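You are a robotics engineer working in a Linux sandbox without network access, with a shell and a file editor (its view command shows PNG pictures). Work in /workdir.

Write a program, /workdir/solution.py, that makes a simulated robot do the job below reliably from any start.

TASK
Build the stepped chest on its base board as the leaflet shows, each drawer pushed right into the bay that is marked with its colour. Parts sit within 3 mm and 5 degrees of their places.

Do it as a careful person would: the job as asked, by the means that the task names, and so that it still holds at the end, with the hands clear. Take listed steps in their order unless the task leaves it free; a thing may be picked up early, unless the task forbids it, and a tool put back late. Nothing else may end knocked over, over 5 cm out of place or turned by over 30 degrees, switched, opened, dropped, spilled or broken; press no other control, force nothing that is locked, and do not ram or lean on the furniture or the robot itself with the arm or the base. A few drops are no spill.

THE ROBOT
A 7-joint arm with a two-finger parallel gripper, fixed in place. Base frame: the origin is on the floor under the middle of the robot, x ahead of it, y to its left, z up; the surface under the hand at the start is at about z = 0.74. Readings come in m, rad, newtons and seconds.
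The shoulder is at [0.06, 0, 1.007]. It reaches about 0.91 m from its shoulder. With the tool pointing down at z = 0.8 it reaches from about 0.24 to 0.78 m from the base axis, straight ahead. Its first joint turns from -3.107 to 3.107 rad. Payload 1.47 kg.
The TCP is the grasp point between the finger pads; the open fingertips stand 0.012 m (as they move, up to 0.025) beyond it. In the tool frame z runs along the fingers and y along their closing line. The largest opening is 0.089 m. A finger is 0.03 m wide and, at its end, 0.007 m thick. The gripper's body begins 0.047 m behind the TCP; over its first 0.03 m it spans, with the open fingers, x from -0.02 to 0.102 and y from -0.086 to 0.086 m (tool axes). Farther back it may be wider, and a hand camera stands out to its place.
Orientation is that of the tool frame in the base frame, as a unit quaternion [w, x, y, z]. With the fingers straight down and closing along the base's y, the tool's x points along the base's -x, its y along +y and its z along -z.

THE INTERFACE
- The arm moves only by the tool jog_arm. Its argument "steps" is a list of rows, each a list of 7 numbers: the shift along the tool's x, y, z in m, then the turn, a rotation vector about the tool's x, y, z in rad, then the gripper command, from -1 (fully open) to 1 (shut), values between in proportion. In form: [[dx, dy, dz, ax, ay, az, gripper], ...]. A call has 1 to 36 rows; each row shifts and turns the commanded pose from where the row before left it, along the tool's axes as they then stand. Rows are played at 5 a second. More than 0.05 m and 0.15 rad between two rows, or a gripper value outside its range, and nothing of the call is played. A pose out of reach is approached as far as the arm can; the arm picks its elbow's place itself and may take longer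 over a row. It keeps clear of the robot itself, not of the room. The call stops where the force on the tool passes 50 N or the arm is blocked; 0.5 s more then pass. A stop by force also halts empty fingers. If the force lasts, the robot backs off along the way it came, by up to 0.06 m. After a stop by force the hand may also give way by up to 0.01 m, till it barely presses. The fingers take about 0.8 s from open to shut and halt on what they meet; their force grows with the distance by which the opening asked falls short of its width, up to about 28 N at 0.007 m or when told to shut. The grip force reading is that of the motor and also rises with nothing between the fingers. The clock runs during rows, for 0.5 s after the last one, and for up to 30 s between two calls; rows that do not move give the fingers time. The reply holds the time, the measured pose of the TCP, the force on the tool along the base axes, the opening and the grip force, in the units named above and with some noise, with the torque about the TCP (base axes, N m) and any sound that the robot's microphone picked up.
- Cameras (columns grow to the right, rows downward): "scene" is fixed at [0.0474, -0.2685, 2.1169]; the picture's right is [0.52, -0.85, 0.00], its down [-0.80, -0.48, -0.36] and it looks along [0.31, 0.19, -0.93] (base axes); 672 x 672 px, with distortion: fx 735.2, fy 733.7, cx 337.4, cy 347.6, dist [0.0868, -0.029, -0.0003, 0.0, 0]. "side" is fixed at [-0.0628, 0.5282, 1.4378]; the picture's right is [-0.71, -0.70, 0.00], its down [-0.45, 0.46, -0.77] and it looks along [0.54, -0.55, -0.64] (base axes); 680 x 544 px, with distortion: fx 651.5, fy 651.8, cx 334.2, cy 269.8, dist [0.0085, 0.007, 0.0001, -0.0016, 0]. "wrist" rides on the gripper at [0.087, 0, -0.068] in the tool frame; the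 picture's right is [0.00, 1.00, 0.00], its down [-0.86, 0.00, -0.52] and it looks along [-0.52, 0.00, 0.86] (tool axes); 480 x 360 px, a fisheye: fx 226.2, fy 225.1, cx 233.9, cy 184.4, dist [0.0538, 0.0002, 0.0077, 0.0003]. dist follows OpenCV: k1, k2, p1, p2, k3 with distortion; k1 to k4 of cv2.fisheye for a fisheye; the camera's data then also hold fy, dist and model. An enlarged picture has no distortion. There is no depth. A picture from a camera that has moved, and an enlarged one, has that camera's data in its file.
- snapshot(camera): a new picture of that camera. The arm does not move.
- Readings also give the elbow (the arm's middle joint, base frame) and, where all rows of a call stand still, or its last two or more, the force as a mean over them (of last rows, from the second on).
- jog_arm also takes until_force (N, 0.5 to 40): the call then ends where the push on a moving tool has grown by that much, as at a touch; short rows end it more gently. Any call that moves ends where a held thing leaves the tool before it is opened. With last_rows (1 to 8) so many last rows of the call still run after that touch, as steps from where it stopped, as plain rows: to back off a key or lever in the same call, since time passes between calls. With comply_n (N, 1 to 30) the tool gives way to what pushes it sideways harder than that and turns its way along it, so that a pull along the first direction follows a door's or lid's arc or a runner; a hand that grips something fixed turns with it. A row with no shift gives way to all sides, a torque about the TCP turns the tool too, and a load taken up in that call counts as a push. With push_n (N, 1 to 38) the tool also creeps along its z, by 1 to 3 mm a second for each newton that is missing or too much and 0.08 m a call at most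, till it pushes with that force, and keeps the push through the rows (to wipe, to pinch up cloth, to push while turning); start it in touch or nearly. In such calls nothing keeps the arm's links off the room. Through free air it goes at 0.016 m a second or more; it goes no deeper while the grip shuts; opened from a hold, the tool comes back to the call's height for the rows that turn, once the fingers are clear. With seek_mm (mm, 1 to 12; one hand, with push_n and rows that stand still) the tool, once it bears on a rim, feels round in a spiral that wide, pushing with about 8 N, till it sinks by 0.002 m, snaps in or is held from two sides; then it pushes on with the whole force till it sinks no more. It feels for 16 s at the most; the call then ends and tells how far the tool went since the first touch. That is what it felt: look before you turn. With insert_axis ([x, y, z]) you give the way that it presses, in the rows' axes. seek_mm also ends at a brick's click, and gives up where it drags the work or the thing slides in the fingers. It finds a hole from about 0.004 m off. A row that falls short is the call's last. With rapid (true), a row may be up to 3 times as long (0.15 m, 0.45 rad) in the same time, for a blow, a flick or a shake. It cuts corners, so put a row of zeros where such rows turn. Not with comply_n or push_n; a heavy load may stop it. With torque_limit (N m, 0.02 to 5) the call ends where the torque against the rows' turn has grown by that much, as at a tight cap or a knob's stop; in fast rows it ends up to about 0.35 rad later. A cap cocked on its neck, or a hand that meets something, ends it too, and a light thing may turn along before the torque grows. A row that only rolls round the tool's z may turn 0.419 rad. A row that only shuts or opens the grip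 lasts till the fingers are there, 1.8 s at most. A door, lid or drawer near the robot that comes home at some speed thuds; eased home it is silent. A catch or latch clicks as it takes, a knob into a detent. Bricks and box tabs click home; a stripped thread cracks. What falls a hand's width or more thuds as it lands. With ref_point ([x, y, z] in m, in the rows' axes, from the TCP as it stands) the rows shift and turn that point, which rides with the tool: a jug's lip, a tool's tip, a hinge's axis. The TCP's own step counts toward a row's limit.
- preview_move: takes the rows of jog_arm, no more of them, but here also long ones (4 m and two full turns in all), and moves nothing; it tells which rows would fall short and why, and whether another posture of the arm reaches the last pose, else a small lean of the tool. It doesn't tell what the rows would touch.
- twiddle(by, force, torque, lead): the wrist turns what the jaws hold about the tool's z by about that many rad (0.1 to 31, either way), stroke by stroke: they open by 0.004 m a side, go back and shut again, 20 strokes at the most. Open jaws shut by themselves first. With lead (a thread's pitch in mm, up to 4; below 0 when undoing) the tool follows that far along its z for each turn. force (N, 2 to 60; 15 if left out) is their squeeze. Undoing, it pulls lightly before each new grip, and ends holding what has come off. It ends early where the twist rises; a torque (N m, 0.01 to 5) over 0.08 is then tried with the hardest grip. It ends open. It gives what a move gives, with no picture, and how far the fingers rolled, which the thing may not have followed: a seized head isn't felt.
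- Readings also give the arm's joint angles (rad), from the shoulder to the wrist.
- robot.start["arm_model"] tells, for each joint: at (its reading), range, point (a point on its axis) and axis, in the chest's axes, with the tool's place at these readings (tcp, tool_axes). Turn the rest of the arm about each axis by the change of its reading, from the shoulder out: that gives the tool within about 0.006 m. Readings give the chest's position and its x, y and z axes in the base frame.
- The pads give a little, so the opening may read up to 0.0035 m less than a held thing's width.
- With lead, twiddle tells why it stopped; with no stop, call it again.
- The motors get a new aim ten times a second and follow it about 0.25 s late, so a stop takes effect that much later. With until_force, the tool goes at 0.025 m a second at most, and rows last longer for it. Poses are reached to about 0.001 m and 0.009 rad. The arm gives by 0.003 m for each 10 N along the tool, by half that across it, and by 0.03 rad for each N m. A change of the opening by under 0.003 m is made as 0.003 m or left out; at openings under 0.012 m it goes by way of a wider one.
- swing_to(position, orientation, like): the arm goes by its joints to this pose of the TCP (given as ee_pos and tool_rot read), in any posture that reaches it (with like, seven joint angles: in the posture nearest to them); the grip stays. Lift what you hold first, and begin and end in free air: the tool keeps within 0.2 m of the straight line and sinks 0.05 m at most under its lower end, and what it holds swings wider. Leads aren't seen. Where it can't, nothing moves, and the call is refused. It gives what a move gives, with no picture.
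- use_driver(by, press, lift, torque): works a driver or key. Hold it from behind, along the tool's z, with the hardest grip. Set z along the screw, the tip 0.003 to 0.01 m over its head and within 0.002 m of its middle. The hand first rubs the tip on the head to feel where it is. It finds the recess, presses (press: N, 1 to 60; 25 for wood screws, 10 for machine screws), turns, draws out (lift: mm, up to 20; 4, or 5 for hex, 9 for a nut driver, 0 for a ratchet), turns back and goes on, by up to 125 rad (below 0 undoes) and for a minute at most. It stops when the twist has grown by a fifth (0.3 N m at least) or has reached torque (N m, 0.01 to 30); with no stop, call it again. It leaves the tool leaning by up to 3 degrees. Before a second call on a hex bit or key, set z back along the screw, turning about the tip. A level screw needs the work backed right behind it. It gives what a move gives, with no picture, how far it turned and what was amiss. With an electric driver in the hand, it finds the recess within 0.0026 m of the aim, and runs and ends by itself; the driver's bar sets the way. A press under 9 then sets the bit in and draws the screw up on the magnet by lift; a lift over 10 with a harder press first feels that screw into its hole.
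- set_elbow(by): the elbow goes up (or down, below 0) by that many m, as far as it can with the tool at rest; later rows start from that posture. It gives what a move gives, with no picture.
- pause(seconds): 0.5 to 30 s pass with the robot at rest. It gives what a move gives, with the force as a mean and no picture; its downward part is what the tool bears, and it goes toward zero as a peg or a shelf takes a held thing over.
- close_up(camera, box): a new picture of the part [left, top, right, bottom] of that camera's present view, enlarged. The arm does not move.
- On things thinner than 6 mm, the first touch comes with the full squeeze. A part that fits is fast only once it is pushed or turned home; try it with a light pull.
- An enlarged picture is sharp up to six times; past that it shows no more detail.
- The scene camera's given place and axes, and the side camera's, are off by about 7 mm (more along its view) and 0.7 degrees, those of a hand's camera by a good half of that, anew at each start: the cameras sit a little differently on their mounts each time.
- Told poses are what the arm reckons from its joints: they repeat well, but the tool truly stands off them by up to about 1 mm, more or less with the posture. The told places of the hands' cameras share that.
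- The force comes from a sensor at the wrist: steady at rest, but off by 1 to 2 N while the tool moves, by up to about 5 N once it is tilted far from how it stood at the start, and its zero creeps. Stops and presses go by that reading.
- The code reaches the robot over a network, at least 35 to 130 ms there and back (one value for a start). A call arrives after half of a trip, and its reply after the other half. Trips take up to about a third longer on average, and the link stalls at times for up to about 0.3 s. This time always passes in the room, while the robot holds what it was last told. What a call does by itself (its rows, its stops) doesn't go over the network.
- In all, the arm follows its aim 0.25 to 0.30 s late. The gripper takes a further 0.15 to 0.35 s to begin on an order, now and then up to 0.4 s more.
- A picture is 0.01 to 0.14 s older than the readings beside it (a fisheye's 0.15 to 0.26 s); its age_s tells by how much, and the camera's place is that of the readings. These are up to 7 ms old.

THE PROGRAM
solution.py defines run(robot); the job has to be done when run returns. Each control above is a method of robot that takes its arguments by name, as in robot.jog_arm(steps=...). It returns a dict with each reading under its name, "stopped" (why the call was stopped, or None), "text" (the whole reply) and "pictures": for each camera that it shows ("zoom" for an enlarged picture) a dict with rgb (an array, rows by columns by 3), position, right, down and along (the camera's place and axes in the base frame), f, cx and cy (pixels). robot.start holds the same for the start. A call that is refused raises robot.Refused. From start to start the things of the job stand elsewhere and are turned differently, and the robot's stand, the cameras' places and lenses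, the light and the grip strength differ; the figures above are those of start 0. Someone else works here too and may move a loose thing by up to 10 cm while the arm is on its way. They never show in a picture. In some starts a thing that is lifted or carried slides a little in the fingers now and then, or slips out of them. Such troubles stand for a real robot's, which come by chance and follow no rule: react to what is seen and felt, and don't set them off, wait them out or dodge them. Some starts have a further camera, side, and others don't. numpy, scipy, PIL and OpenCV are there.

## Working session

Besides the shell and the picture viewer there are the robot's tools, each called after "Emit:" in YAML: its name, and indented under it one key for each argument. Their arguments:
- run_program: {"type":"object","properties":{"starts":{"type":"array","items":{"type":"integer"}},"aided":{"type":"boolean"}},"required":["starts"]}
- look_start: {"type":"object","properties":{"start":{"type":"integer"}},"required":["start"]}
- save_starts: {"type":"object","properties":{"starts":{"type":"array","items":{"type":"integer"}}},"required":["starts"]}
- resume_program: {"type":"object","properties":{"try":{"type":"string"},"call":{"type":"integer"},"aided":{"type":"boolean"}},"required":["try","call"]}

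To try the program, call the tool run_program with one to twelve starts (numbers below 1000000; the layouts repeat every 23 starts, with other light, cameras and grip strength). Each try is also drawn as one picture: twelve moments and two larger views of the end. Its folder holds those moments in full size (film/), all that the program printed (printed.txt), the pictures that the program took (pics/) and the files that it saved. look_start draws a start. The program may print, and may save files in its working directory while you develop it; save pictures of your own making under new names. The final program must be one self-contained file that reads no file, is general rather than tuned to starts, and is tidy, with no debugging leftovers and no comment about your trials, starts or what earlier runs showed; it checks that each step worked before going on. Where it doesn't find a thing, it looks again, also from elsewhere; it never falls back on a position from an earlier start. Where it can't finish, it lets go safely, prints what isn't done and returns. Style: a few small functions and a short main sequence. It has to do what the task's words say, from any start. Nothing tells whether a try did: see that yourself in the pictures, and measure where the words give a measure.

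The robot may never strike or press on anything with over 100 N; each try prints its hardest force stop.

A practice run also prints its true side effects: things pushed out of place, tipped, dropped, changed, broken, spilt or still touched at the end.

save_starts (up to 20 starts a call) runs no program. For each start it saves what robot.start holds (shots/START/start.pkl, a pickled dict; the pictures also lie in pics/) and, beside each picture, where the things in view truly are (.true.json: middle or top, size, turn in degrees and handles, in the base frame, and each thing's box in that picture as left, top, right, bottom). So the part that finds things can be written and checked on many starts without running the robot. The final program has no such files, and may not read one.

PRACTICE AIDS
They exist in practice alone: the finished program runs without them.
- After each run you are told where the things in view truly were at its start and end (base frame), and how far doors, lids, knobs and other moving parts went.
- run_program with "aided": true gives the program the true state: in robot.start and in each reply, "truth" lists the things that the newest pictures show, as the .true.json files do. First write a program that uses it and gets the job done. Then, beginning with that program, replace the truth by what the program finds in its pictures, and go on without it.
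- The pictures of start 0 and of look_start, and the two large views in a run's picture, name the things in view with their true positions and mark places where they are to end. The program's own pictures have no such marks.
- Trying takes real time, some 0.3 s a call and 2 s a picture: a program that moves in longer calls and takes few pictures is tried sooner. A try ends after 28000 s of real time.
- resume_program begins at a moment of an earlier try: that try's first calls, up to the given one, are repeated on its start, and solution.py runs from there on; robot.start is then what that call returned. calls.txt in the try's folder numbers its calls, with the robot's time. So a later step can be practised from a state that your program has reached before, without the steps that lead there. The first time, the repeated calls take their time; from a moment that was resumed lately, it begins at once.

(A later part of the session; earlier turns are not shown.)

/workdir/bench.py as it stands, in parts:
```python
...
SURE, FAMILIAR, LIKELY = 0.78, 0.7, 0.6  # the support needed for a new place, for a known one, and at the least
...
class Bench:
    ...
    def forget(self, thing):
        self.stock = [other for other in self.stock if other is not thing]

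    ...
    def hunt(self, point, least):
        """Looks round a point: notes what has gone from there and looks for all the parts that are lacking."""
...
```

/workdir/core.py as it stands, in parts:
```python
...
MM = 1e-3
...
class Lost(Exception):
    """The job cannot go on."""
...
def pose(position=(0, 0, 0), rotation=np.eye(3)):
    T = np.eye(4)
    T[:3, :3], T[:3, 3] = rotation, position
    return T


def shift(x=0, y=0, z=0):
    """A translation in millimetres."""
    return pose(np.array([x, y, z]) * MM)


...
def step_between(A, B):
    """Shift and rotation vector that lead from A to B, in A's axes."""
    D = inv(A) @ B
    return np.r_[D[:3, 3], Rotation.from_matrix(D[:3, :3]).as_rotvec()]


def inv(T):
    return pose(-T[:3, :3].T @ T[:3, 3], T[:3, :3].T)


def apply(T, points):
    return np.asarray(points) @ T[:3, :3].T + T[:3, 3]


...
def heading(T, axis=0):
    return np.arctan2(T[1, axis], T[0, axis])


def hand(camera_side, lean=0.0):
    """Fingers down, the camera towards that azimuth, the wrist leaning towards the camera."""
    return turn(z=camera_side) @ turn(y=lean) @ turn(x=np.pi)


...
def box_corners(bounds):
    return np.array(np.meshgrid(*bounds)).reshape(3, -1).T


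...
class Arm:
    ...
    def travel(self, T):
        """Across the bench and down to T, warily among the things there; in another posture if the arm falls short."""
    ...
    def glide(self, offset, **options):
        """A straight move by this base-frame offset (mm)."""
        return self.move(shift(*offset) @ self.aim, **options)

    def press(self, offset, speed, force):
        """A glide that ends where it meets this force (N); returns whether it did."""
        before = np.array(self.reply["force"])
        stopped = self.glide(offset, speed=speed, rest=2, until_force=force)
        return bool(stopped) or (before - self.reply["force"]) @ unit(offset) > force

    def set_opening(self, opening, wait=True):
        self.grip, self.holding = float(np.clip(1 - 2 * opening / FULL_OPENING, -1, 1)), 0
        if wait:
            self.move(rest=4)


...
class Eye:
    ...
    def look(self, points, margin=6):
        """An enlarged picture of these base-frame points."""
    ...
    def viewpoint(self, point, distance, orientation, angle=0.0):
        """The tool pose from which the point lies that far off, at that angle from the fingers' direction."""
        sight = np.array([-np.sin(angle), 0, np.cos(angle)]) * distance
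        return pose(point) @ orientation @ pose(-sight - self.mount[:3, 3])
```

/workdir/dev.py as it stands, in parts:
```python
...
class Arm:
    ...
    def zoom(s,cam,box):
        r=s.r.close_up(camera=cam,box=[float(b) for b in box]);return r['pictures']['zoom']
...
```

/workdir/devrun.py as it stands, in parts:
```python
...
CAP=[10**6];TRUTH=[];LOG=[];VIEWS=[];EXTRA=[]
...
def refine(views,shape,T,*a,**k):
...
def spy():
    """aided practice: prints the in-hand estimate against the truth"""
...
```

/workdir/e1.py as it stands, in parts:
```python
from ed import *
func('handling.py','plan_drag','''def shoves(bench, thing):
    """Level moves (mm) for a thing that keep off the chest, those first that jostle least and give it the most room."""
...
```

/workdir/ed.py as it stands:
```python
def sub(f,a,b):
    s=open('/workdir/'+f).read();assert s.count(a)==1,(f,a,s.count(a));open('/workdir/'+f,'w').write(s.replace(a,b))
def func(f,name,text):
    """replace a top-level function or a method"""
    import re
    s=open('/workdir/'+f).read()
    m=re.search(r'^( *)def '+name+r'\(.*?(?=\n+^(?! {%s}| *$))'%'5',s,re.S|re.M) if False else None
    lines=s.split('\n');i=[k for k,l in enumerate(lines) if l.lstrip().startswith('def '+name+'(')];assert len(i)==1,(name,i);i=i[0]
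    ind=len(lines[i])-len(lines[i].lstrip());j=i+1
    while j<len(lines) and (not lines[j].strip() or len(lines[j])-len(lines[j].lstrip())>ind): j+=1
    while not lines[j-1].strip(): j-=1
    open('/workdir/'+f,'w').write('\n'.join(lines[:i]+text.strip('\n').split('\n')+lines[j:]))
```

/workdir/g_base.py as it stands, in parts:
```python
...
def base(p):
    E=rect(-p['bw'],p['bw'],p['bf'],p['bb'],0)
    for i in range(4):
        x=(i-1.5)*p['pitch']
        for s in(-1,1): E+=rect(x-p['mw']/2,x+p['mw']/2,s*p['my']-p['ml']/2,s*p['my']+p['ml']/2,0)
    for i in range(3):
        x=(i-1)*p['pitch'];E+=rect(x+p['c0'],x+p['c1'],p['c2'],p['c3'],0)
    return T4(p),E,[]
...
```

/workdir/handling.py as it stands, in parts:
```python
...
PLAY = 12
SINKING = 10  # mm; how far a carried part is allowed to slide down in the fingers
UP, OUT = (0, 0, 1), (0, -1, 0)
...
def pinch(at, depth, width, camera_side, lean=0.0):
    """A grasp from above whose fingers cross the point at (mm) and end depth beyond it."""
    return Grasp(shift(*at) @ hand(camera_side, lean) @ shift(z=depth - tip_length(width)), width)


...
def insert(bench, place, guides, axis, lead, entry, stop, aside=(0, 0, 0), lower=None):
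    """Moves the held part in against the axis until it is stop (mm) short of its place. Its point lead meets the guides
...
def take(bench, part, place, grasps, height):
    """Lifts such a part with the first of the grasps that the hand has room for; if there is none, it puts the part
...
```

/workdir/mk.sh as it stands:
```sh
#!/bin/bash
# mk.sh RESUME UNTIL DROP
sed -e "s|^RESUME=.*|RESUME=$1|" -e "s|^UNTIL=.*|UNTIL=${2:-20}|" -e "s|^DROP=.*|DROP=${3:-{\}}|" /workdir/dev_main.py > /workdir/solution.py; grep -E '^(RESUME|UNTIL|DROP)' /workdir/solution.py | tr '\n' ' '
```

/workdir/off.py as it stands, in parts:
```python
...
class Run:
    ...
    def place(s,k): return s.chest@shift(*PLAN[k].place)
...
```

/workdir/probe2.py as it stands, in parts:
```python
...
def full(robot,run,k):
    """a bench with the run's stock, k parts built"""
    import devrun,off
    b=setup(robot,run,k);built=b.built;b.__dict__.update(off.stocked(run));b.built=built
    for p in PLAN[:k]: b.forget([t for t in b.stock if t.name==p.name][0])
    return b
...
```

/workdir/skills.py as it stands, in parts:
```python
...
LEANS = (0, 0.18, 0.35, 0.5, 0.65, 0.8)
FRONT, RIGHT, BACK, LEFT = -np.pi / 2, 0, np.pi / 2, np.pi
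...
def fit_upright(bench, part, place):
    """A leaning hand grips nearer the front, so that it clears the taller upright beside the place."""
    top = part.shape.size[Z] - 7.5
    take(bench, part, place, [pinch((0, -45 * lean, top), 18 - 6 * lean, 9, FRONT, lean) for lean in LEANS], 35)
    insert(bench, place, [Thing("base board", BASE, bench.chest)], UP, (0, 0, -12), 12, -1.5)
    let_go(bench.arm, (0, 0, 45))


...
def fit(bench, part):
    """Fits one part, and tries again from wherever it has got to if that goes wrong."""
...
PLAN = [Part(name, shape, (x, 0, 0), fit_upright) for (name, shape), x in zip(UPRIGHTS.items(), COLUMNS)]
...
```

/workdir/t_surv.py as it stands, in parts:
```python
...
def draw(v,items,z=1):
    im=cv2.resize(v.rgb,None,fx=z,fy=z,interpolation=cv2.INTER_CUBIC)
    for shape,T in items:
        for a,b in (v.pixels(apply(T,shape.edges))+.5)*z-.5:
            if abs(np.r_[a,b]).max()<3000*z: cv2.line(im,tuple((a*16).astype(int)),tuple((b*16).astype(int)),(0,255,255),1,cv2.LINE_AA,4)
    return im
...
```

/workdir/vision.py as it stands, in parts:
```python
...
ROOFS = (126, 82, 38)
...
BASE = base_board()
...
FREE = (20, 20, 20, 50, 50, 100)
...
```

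```bash
cd /workdir && ls runs/080_start91/film | tail -4 && python3 - <<'E'
import cv2,glob,re,numpy as np
d='runs/080_start91'
f=cv2.imread(d+'/film.png')[600:]
n=lambda s:int(re.findall(r'(\d+)_zoom',s)[0])
fs=sorted(glob.glob(d+'/pics/*zoom.png'),key=n)
ims=[]
for x in fs[11:15]:
    i=cv2.imread(x);s=320/max(i.shape[:2]);i=cv2.resize(i,None,fx=s,fy=s);o=np.zeros((320,320,3),np.uint8);o[:i.shape[0],:i.shape[1]]=i;ims.append(o)
cv2.imwrite('/tmp/m.png',np.vstack([f,np.hstack(ims)]))
E
```

```text
08_1168s.png
09_1232s.png
10_1303s.png
11_1311s.png
```

View /tmp/m.png

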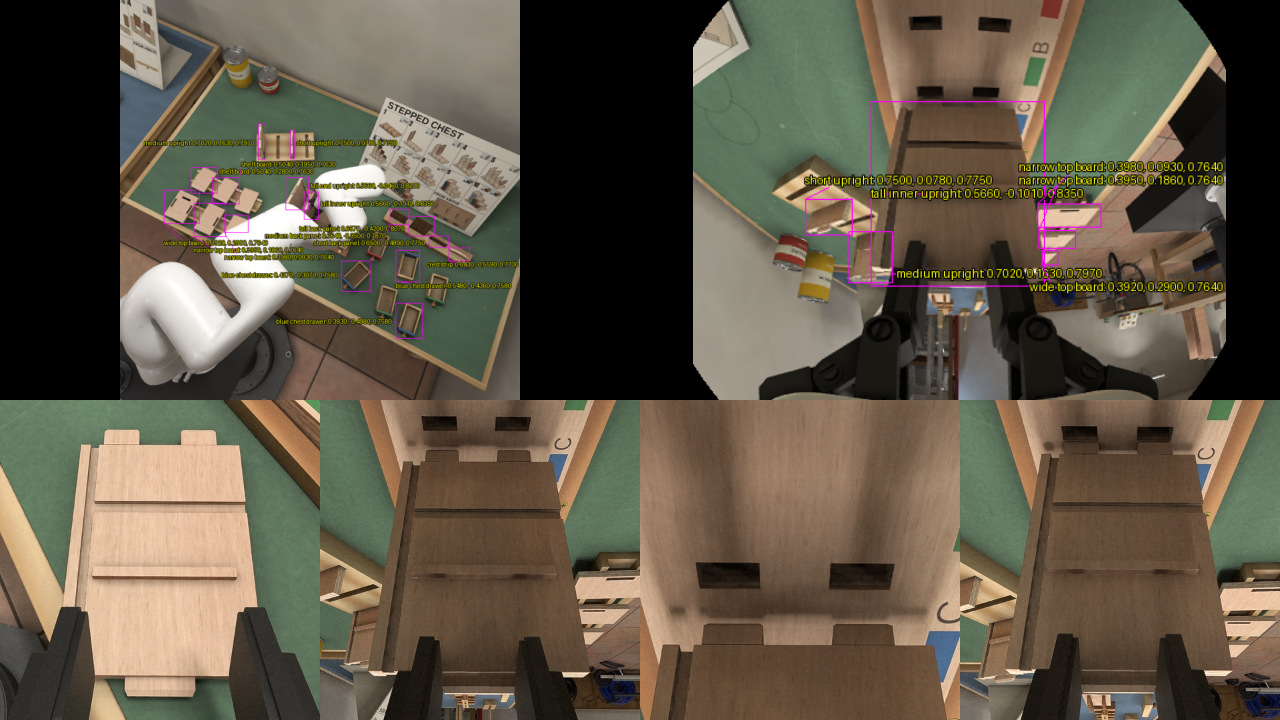

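```bash
cd /workdir && sed -n 398,402p runs/080_start91/calls.txt; cat > solution.py <<'E'
import sys,cv2,numpy as np
def run(robot):
    print(robot.start['text'])
    r=robot.pause(seconds=1);print(r['force'],r['torque'],r.get('mean force'))
    a=robot.snapshot(camera='side');b=robot.snapshot(camera='scene');c=robot.snapshot(camera='wrist')
    ims=[cv2.resize(x['pictures'][k]['rgb'][...,::-1],(680,544)) for x,k in ((a,'side'),(b,'scene'))]
    cv2.imwrite('/tmp/m.png',np.hstack(ims));cv2.imwrite('both.png',np.hstack(ims))
    print([(t['name'],t['centre'],t.get('tilt'),t.get('size')) for x in (a,c) for t in x['truth'] if 'tall' in t['name'] and 'upright' in t['name']])
E
```

```text
398 873.4 s jog_arm
399 874.8 s jog_arm
400 876.1 s jog_arm
401 876.2 s close_up
402 881.1 s jog_arm
```

Emit:
resume_program:
  try: "080_start91"
  call: 400
  aided: true

```text
start 91: the program ran to its end; ended at 879 s after 4 calls; force stops 0; side effects: none; picture: runs/082_start91/film.png
truly, at the start (base frame, m): tall end upright middle [0.725, 0.121, 0.819], turned -61.0 degrees; tall inner upright middle [0.774, 0.032, 0.819], turned -61.0 degrees; medium upright middle [0.702, 0.163, 0.797], turned -61.0 degrees; short upright middle [0.749, 0.077, 0.775], turned -61.0 degrees; tall back panel middle [0.657, -0.42, 0.807], turned -96.0 degrees; medium back panel middle [0.664, -0.35, 0.787], turned -96.0 degrees; short back panel middle [0.65, -0.489, 0.775], turned -96.0 degrees; wide top board middle [0.392, 0.29, 0.764], turned -88.0 degrees; narrow top board middle [0.395, 0.186, 0.764], turned -88.0 degrees; narrow top board middle [0.398, 0.093, 0.764], turned -88.0 degrees; crest strip middle [0.643, -0.559, 0.77], turned -96.0 degrees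; blue chest drawer middle [0.548, -0.436, 0.758], turned 98.0 degrees; shelf board middle [0.504, 0.28, 0.763], turned -90.0 degrees; blue chest drawer middle [0.437, -0.307, 0.758], turned -109.0 degrees; shelf board middle [0.504, 0.195, 0.763], turned -90.0 degrees; blue chest drawer middle [0.393, -0.498, 0.758], turned -86.0 degrees
truly, at the end (base frame, m): tall end upright middle [0.565, -0.047, 0.82], turned -90.0 degrees; tall inner upright middle [0.385, -0.163, 0.746], turned -82.0 degrees; medium upright middle [0.702, 0.163, 0.797], turned -61.0 degrees; short upright middle [0.75, 0.078, 0.775], turned -62.0 degrees; tall back panel middle [0.657, -0.42, 0.807], turned -96.0 degrees; medium back panel middle [0.664, -0.35, 0.787], turned -96.0 degrees; short back panel middle [0.65, -0.489, 0.775], turned -96.0 degrees; wide top board middle [0.392, 0.29, 0.764], turned -88.0 degrees; narrow top board middle [0.395, 0.186, 0.764], turned -88.0 degrees; narrow top board middle [0.398, 0.093, 0.764], turned -86.0 degrees; crest strip middle [0.643, -0.559, 0.77], turned -96.0 degrees; blue chest drawer middle [0.548, -0.436, 0.758], turned 98.0 degrees; shelf board middle [0.504, 0.28, 0.763], turned -90.0 degrees; blue chest drawer middle [0.437, -0.307, 0.758], turned -109.0 degrees; shelf board middle [0.504, 0.195, 0.763], turned -90.0 degrees; blue chest drawer middle [0.393, -0.498, 0.758], turned -86.0 degrees
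time_s: 877.2
ee_pos: [0.5639, -0.1204, 0.907]
tool_rot: [0.188, -0.682, 0.683, 0.181]
force: [-0.3, 0.1, 0.2]
mean force: [-0.23, 0.12, 0.21]
torque: [-0.04, -0.06, -0.03]
grip_width: 0.0211
grasp_force: 0.0
joint angles: [-0.649, 0.38, 0.25, 1.772, 0.417, 1.241, 0.979]
elbow: [0.192, -0.0839, 1.2602]
joints allow a turn about the tool's z of: [2.094, -4.887]
chest position: [-0.0001, 0.0, 1.0071]
chest axes: [[1.0, 0.0, 0.0], [0.0, 1.0, 0.0], [0.0, 0.0, 1.0]]
[-0.3, 0.1, 0.2] [-0.04, -0.07, -0.03] [-0.28, 0.06, 0.23]
[('tall end upright', [0.565, -0.047, 0.82], 6, [0.009, 0.09, 0.146]), ('tall inner upright', [0.385, -0.163, 0.746], 90, [0.013, 0.09, 0.146]), ('tall end upright', [0.565, -0.047, 0.82], 6, [0.009, 0.09, 0.146]), ('tall inner upright', [0.385, -0.163, 0.746], 90, [0.013, 0.09, 0.146])]
```

```bash
cd /workdir && cp fallback_075.py solution.py; cp runs/082_start91/both.png /tmp/m.png
```

```text
(no output)
```

View /tmp/m.png

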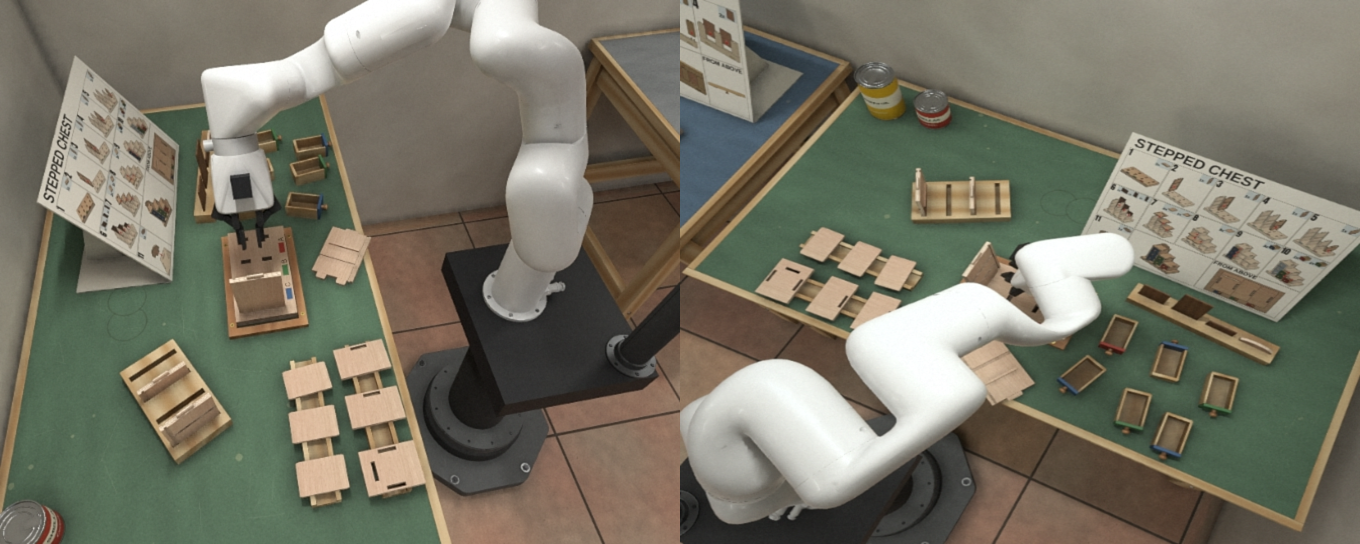

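```bash
cd /workdir && cat > solution.py <<'E'
import sys,cv2
sys.path.insert(0,'/workdir')
from probe2 import *
import devrun,handling
@dev
def run(robot):
    b=full(robot,'075_start91',1)
    t=[t for t in b.stock if t.name=='tall inner upright'][0];b.forget(t)
    b.hunt(np.array([.4,-.13,.75]),SURE)
    devrun.spy();lu=handling.line_up
    def line(bench,stand,mouth,lead,way):
        h=lu(bench,stand,mouth,lead,way);arm=b.arm
        print('\nlead',apply(inv(b.chest)@arm.pose@h,lead)*1e3,'mouth',apply(inv(b.chest)@mouth,lead)*1e3,lead*1e3)
        for k in range(4):
            r=robot.pause(seconds=.5);print(r['ee_pos'],r['mean force'],r['torque'])
            arm.glide((0,0,-1.5),rest=2)
        r=robot.pause(seconds=.5);print(r['ee_pos'],r['mean force'],r['torque'])
        a=robot.close_up(camera='side',box=[160,130,340,350]);c=robot.snapshot(camera='wrist')
        cv2.imwrite('both.png',np.hstack([cv2.resize(a['pictures']['zoom']['rgb'][...,::-1],(590,720)),cv2.resize(c['pictures']['wrist']['rgb'][...,::-1],(960,720))]))
        print([(t['name'],t['centre'],t.get('tilt')) for t in c['truth'] if 'upright' in t['name']],b.chest[:3,3]*1e3)
        raise Lost('dev')
    handling.line_up=line
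    devrun.CAP[0]=robot.n+60
    fit(b,PLAN[1]);print('done',robot.n)
E
```

```text
(no output)
```

Emit:
resume_program:
  try: "075_start91"
  call: 342
  aided: true

```text
start 91: the program ran to its end; ended at 918 s after 90 calls; force stops 0; side effects: none; picture: runs/083_start91/film.png
truly, at the start (base frame, m): tall end upright middle [0.725, 0.121, 0.819], turned -61.0 degrees; tall inner upright middle [0.774, 0.032, 0.819], turned -61.0 degrees; medium upright middle [0.702, 0.163, 0.797], turned -61.0 degrees; short upright middle [0.749, 0.077, 0.775], turned -61.0 degrees; tall back panel middle [0.657, -0.42, 0.807], turned -96.0 degrees; medium back panel middle [0.664, -0.35, 0.787], turned -96.0 degrees; short back panel middle [0.65, -0.489, 0.775], turned -96.0 degrees; wide top board middle [0.392, 0.29, 0.764], turned -88.0 degrees; narrow top board middle [0.395, 0.186, 0.764], turned -88.0 degrees; narrow top board middle [0.398, 0.093, 0.764], turned -88.0 degrees; crest strip middle [0.643, -0.559, 0.77], turned -96.0 degrees; blue chest drawer middle [0.548, -0.436, 0.758], turned 98.0 degrees; shelf board middle [0.504, 0.28, 0.763], turned -90.0 degrees; blue chest drawer middle [0.437, -0.307, 0.758], turned -109.0 degrees; shelf board middle [0.504, 0.195, 0.763], turned -90.0 degrees; blue chest drawer middle [0.393, -0.498, 0.758], turned -86.0 degrees
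truly, at the end (base frame, m): tall end upright middle [0.565, -0.047, 0.82], turned -90.0 degrees; tall inner upright middle [0.56, 0.051, 0.761], turned 129.0 degrees; medium upright middle [0.702, 0.163, 0.797], turned -61.0 degrees; short upright middle [0.75, 0.078, 0.775], turned -62.0 degrees; tall back panel middle [0.657, -0.42, 0.807], turned -96.0 degrees; medium back panel middle [0.664, -0.35, 0.787], turned -96.0 degrees; short back panel middle [0.65, -0.489, 0.775], turned -96.0 degrees; wide top board middle [0.392, 0.29, 0.764], turned -88.0 degrees; narrow top board middle [0.395, 0.186, 0.764], turned -88.0 degrees; narrow top board middle [0.398, 0.093, 0.764], turned -86.0 degrees; crest strip middle [0.643, -0.559, 0.77], turned -96.0 degrees; blue chest drawer middle [0.548, -0.436, 0.758], turned 98.0 degrees; shelf board middle [0.504, 0.28, 0.763], turned -90.0 degrees; blue chest drawer middle [0.437, -0.307, 0.758], turned -109.0 degrees; shelf board middle [0.504, 0.195, 0.763], turned -90.0 degrees; blue chest drawer middle [0.393, -0.498, 0.758], turned -86.0 degrees
```

```bash
cd /workdir && cp fallback_075.py solution.py; d=$(ls -d runs/08* | tail -1); cat $d/dbg.txt | cut -c1-400; cp $d/both.png /tmp/m.png
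```

```text
hunt0 0.88 exam 0.85 0.40 0.38 0.78 0.85 0.85 [  20. -171.  -11.] [1.0, -0.0, 0.0] flat 0.84 
  restage w30 lean 1.00 0.57 to [-26.  -0.  61.] [0. 0. 1.] @30 tall inne 0.87 tip 3 c20h40 Trouble with the tall inner upright: it slipped out of the fingers.

!! tall inner upright: it slipped out of the fingers @43 w21.1 [-14. -49. 185.] hunt1 0.71 exam 0.70 0.21 0.43 0.79 0.69 0.70 [-181.   -5.    7.] [1.0, -0.0, 0.09] 
  restage w30 lean 0.80 0.68 to [-26.  -0.  61.] [0. 0. 1.] @76 tall inne 0.64 Trouble with the tall inner upright: it faces the other way.

!! tall inner upright: it faces the other way @80 w42.5 [-242.  -54.   87.] TROUBLE dev: capcp: cannot stat 'runs/083_start91/both.png': No such file or directory
```

View /tmp/m.png

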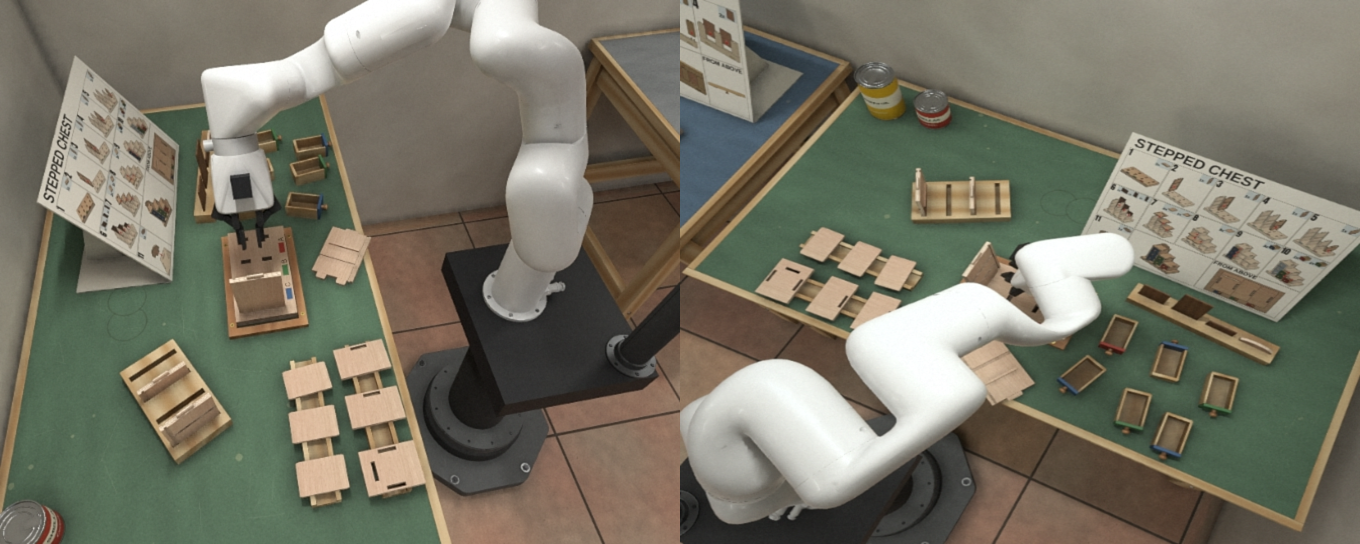

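```bash
cd /workdir && tail -3 runs/080_start91/trace.txt | cut -c1-160; cat > solution.py <<'E'
import sys,cv2
sys.path.insert(0,'/workdir')
from probe2 import *
import devrun,handling,off
@dev
def run(robot):
    b=full(robot,'075_start91',1);arm=b.arm;ims=[]
    for side,lean in ((FRONT,.7),(RIGHT,.3)):
        pts=apply(b.chest,box_corners([(-125,125),(-80,70),(-10,130)])*MM)
        arm.travel(b.eye.viewpoint(pts.mean(0),.3,hand(heading(b.chest)+side,lean),.45));v=b.eye.look(pts)
        T,s=refine([v],BASE,b.chest,FREE,(6,4,3,2,1.2,.7,.5));print(s,step_between(b.chest,T)*1e3)
        ims.append(off.draw(v,[(BASE,b.chest,[],(0,0,255)),(PLAN[0].shape,b.built[0].pose,[],(0,255,0))],750))
    cv2.imwrite('both.png',np.hstack(ims))
    arm.set_opening(0)
    for x in (-15,90):
        P=b.chest@pinch((x,0,0),0,0,RIGHT).pose
        arm.travel(shift(z=20)@P);arm.press((0,0,-24),3,2);print(x,(arm.pose-P)[:3,3]*1e3);arm.glide((0,0,30))
E
```

```text
226 jog_arm unload/set_down/insert p[ 565.1 -121.8  929. ] q-0.59 0.35 0.20 1.74 0.40 1.29 1.00 w30.0 F[ 0.   0.3 -0.3]   
229 jog_arm set_down/insert/line_up p[ 566.2 -118.9  925.4] q-0.59 0.35 0.20 1.74 0.40 1.28 1.00 w30.0 F[ 0.2  0.2 -0.1]   
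230 jog_arm insert/line_up/settle p[ 566.1 -119.2  919.6] q-0.59 0.36 0.20 1.75 0.40 1.26 0.99 w30.0 F[0.1 0.3 0.9] stopped in row 4: the force on the tool chan
```

Emit:
resume_program:
  try: "075_start91"
  call: 342

```text
start 91: the program ran to its end; ended at 788 s after 20 calls; force stops 0; side effects: none; picture: runs/084_start91/film.png
truly, at the start (base frame, m): tall end upright middle [0.725, 0.121, 0.819], turned -61.0 degrees; tall inner upright middle [0.774, 0.032, 0.819], turned -61.0 degrees; medium upright middle [0.702, 0.163, 0.797], turned -61.0 degrees; short upright middle [0.749, 0.077, 0.775], turned -61.0 degrees; tall back panel middle [0.657, -0.42, 0.807], turned -96.0 degrees; medium back panel middle [0.664, -0.35, 0.787], turned -96.0 degrees; short back panel middle [0.65, -0.489, 0.775], turned -96.0 degrees; wide top board middle [0.392, 0.29, 0.764], turned -88.0 degrees; narrow top board middle [0.395, 0.186, 0.764], turned -88.0 degrees; narrow top board middle [0.398, 0.093, 0.764], turned -88.0 degrees; crest strip middle [0.643, -0.559, 0.77], turned -96.0 degrees; blue chest drawer middle [0.548, -0.436, 0.758], turned 98.0 degrees; shelf board middle [0.504, 0.28, 0.763], turned -90.0 degrees; blue chest drawer middle [0.437, -0.307, 0.758], turned -109.0 degrees; shelf board middle [0.504, 0.195, 0.763], turned -90.0 degrees; blue chest drawer middle [0.393, -0.498, 0.758], turned -86.0 degrees
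truly, at the end (base frame, m): tall end upright middle [0.566, -0.046, 0.82], turned -90.0 degrees; tall inner upright middle [0.394, -0.15, 0.746], turned -90.0 degrees; medium upright middle [0.702, 0.163, 0.797], turned -61.0 degrees; short upright middle [0.75, 0.078, 0.775], turned -62.0 degrees; tall back panel middle [0.657, -0.42, 0.807], turned -96.0 degrees; medium back panel middle [0.664, -0.35, 0.787], turned -96.0 degrees; short back panel middle [0.65, -0.489, 0.775], turned -96.0 degrees; wide top board middle [0.392, 0.29, 0.764], turned -88.0 degrees; narrow top board middle [0.395, 0.186, 0.764], turned -88.0 degrees; narrow top board middle [0.398, 0.093, 0.764], turned -86.0 degrees; crest strip middle [0.643, -0.559, 0.77], turned -96.0 degrees; blue chest drawer middle [0.548, -0.436, 0.758], turned 98.0 degrees; shelf board middle [0.504, 0.28, 0.763], turned -90.0 degrees; blue chest drawer middle [0.437, -0.307, 0.758], turned -109.0 degrees; shelf board middle [0.504, 0.195, 0.763], turned -90.0 degrees; blue chest drawer middle [0.393, -0.498, 0.758], turned -86.0 degrees
```

```bash
cd /workdir && cp fallback_075.py solution.py; d=$(ls -d runs/08* | tail -1); cat $d/dbg.txt | cut -c1-400; rm /tmp/m.png; cp $d/both.png /tmp/m.png
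```

```text
0.1959710682791837 [  0.    7.3  -4.4  78.1   8.6 -41.5]
0.9367219772663534 [  9.1   0.7   6.3  -3.5 -57.5   0.3]
-15 [-1.1 -1.   5.8]
90 [ 0.5  0.  11.6]
```

View /tmp/m.png

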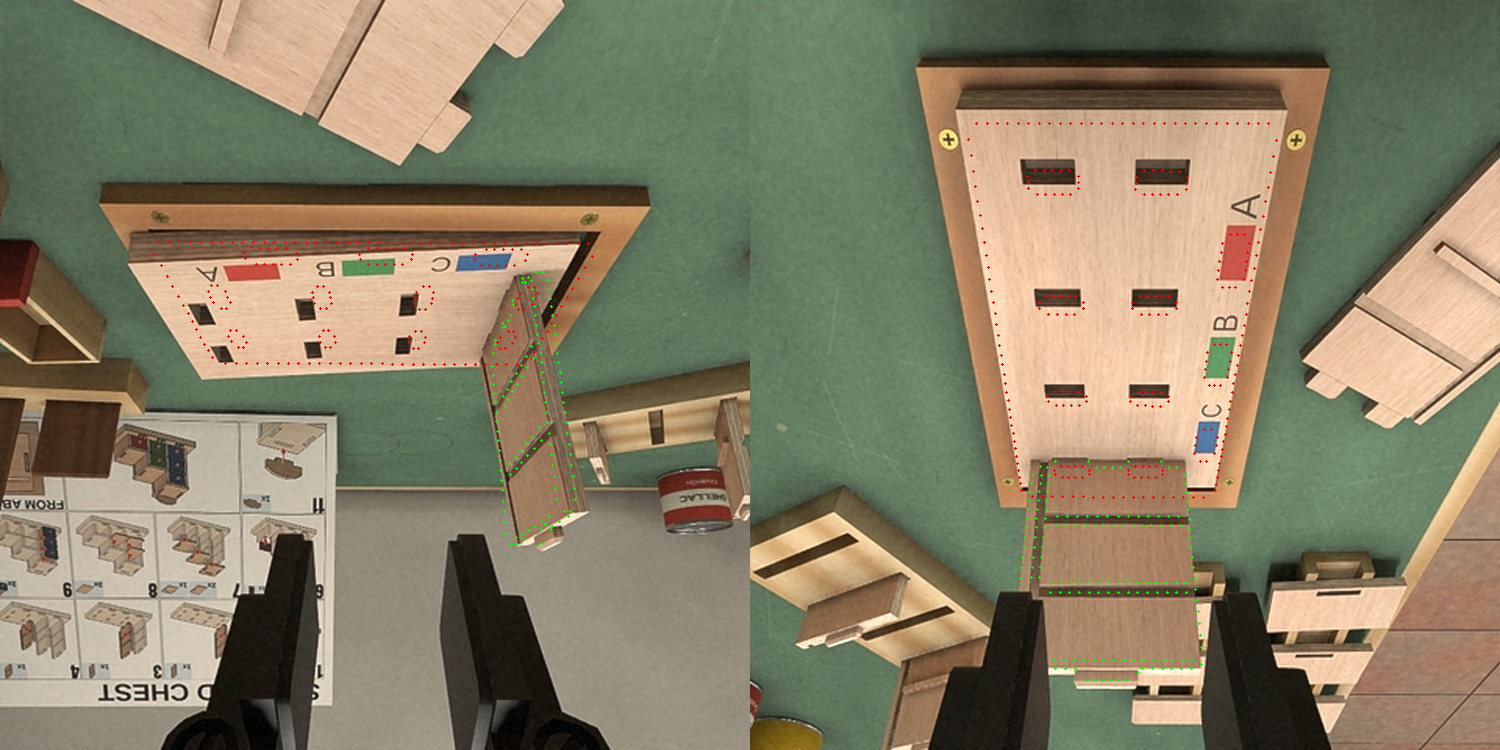

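```bash
cd /workdir && python3 - <<'E'
from ed import *
sub('handling.py',"SINKING = 10 ","SINKING = 12 ")
sub('skills.py','''    """A leaning hand grips nearer the front, so that it clears the taller upright beside the place."""
    top = part.shape.size[Z] - 7.5
    take(bench, part, place, [pinch((0, -45 * lean, top), 18 - 6 * lean, 9, FRONT, lean) for lean in LEANS], 35)
''','''    """The grip is shallower, and with a leaning hand nearer the front, where a taller upright has to be cleared."""
    top = part.shape.size[Z] - 7.5
    depth = 24 if top > ROOFS[1] + 1 else 18
    take(bench, part, place, [pinch((0, -45 * lean, top), depth - 6 * lean, 9, FRONT, lean) for lean in LEANS], 35)
''')
E
df -h /workdir | tail -1; python3 -c "import skills"; ./mk.sh None 20; sed -i 's/^DROP=.*/DROP={};devrun.CAP[0]=1700/' solution.py
```

```text
/dev/vda        252G  3.3G   78G   5% /
RESUME=None UNTIL=20 DROP={} 
```

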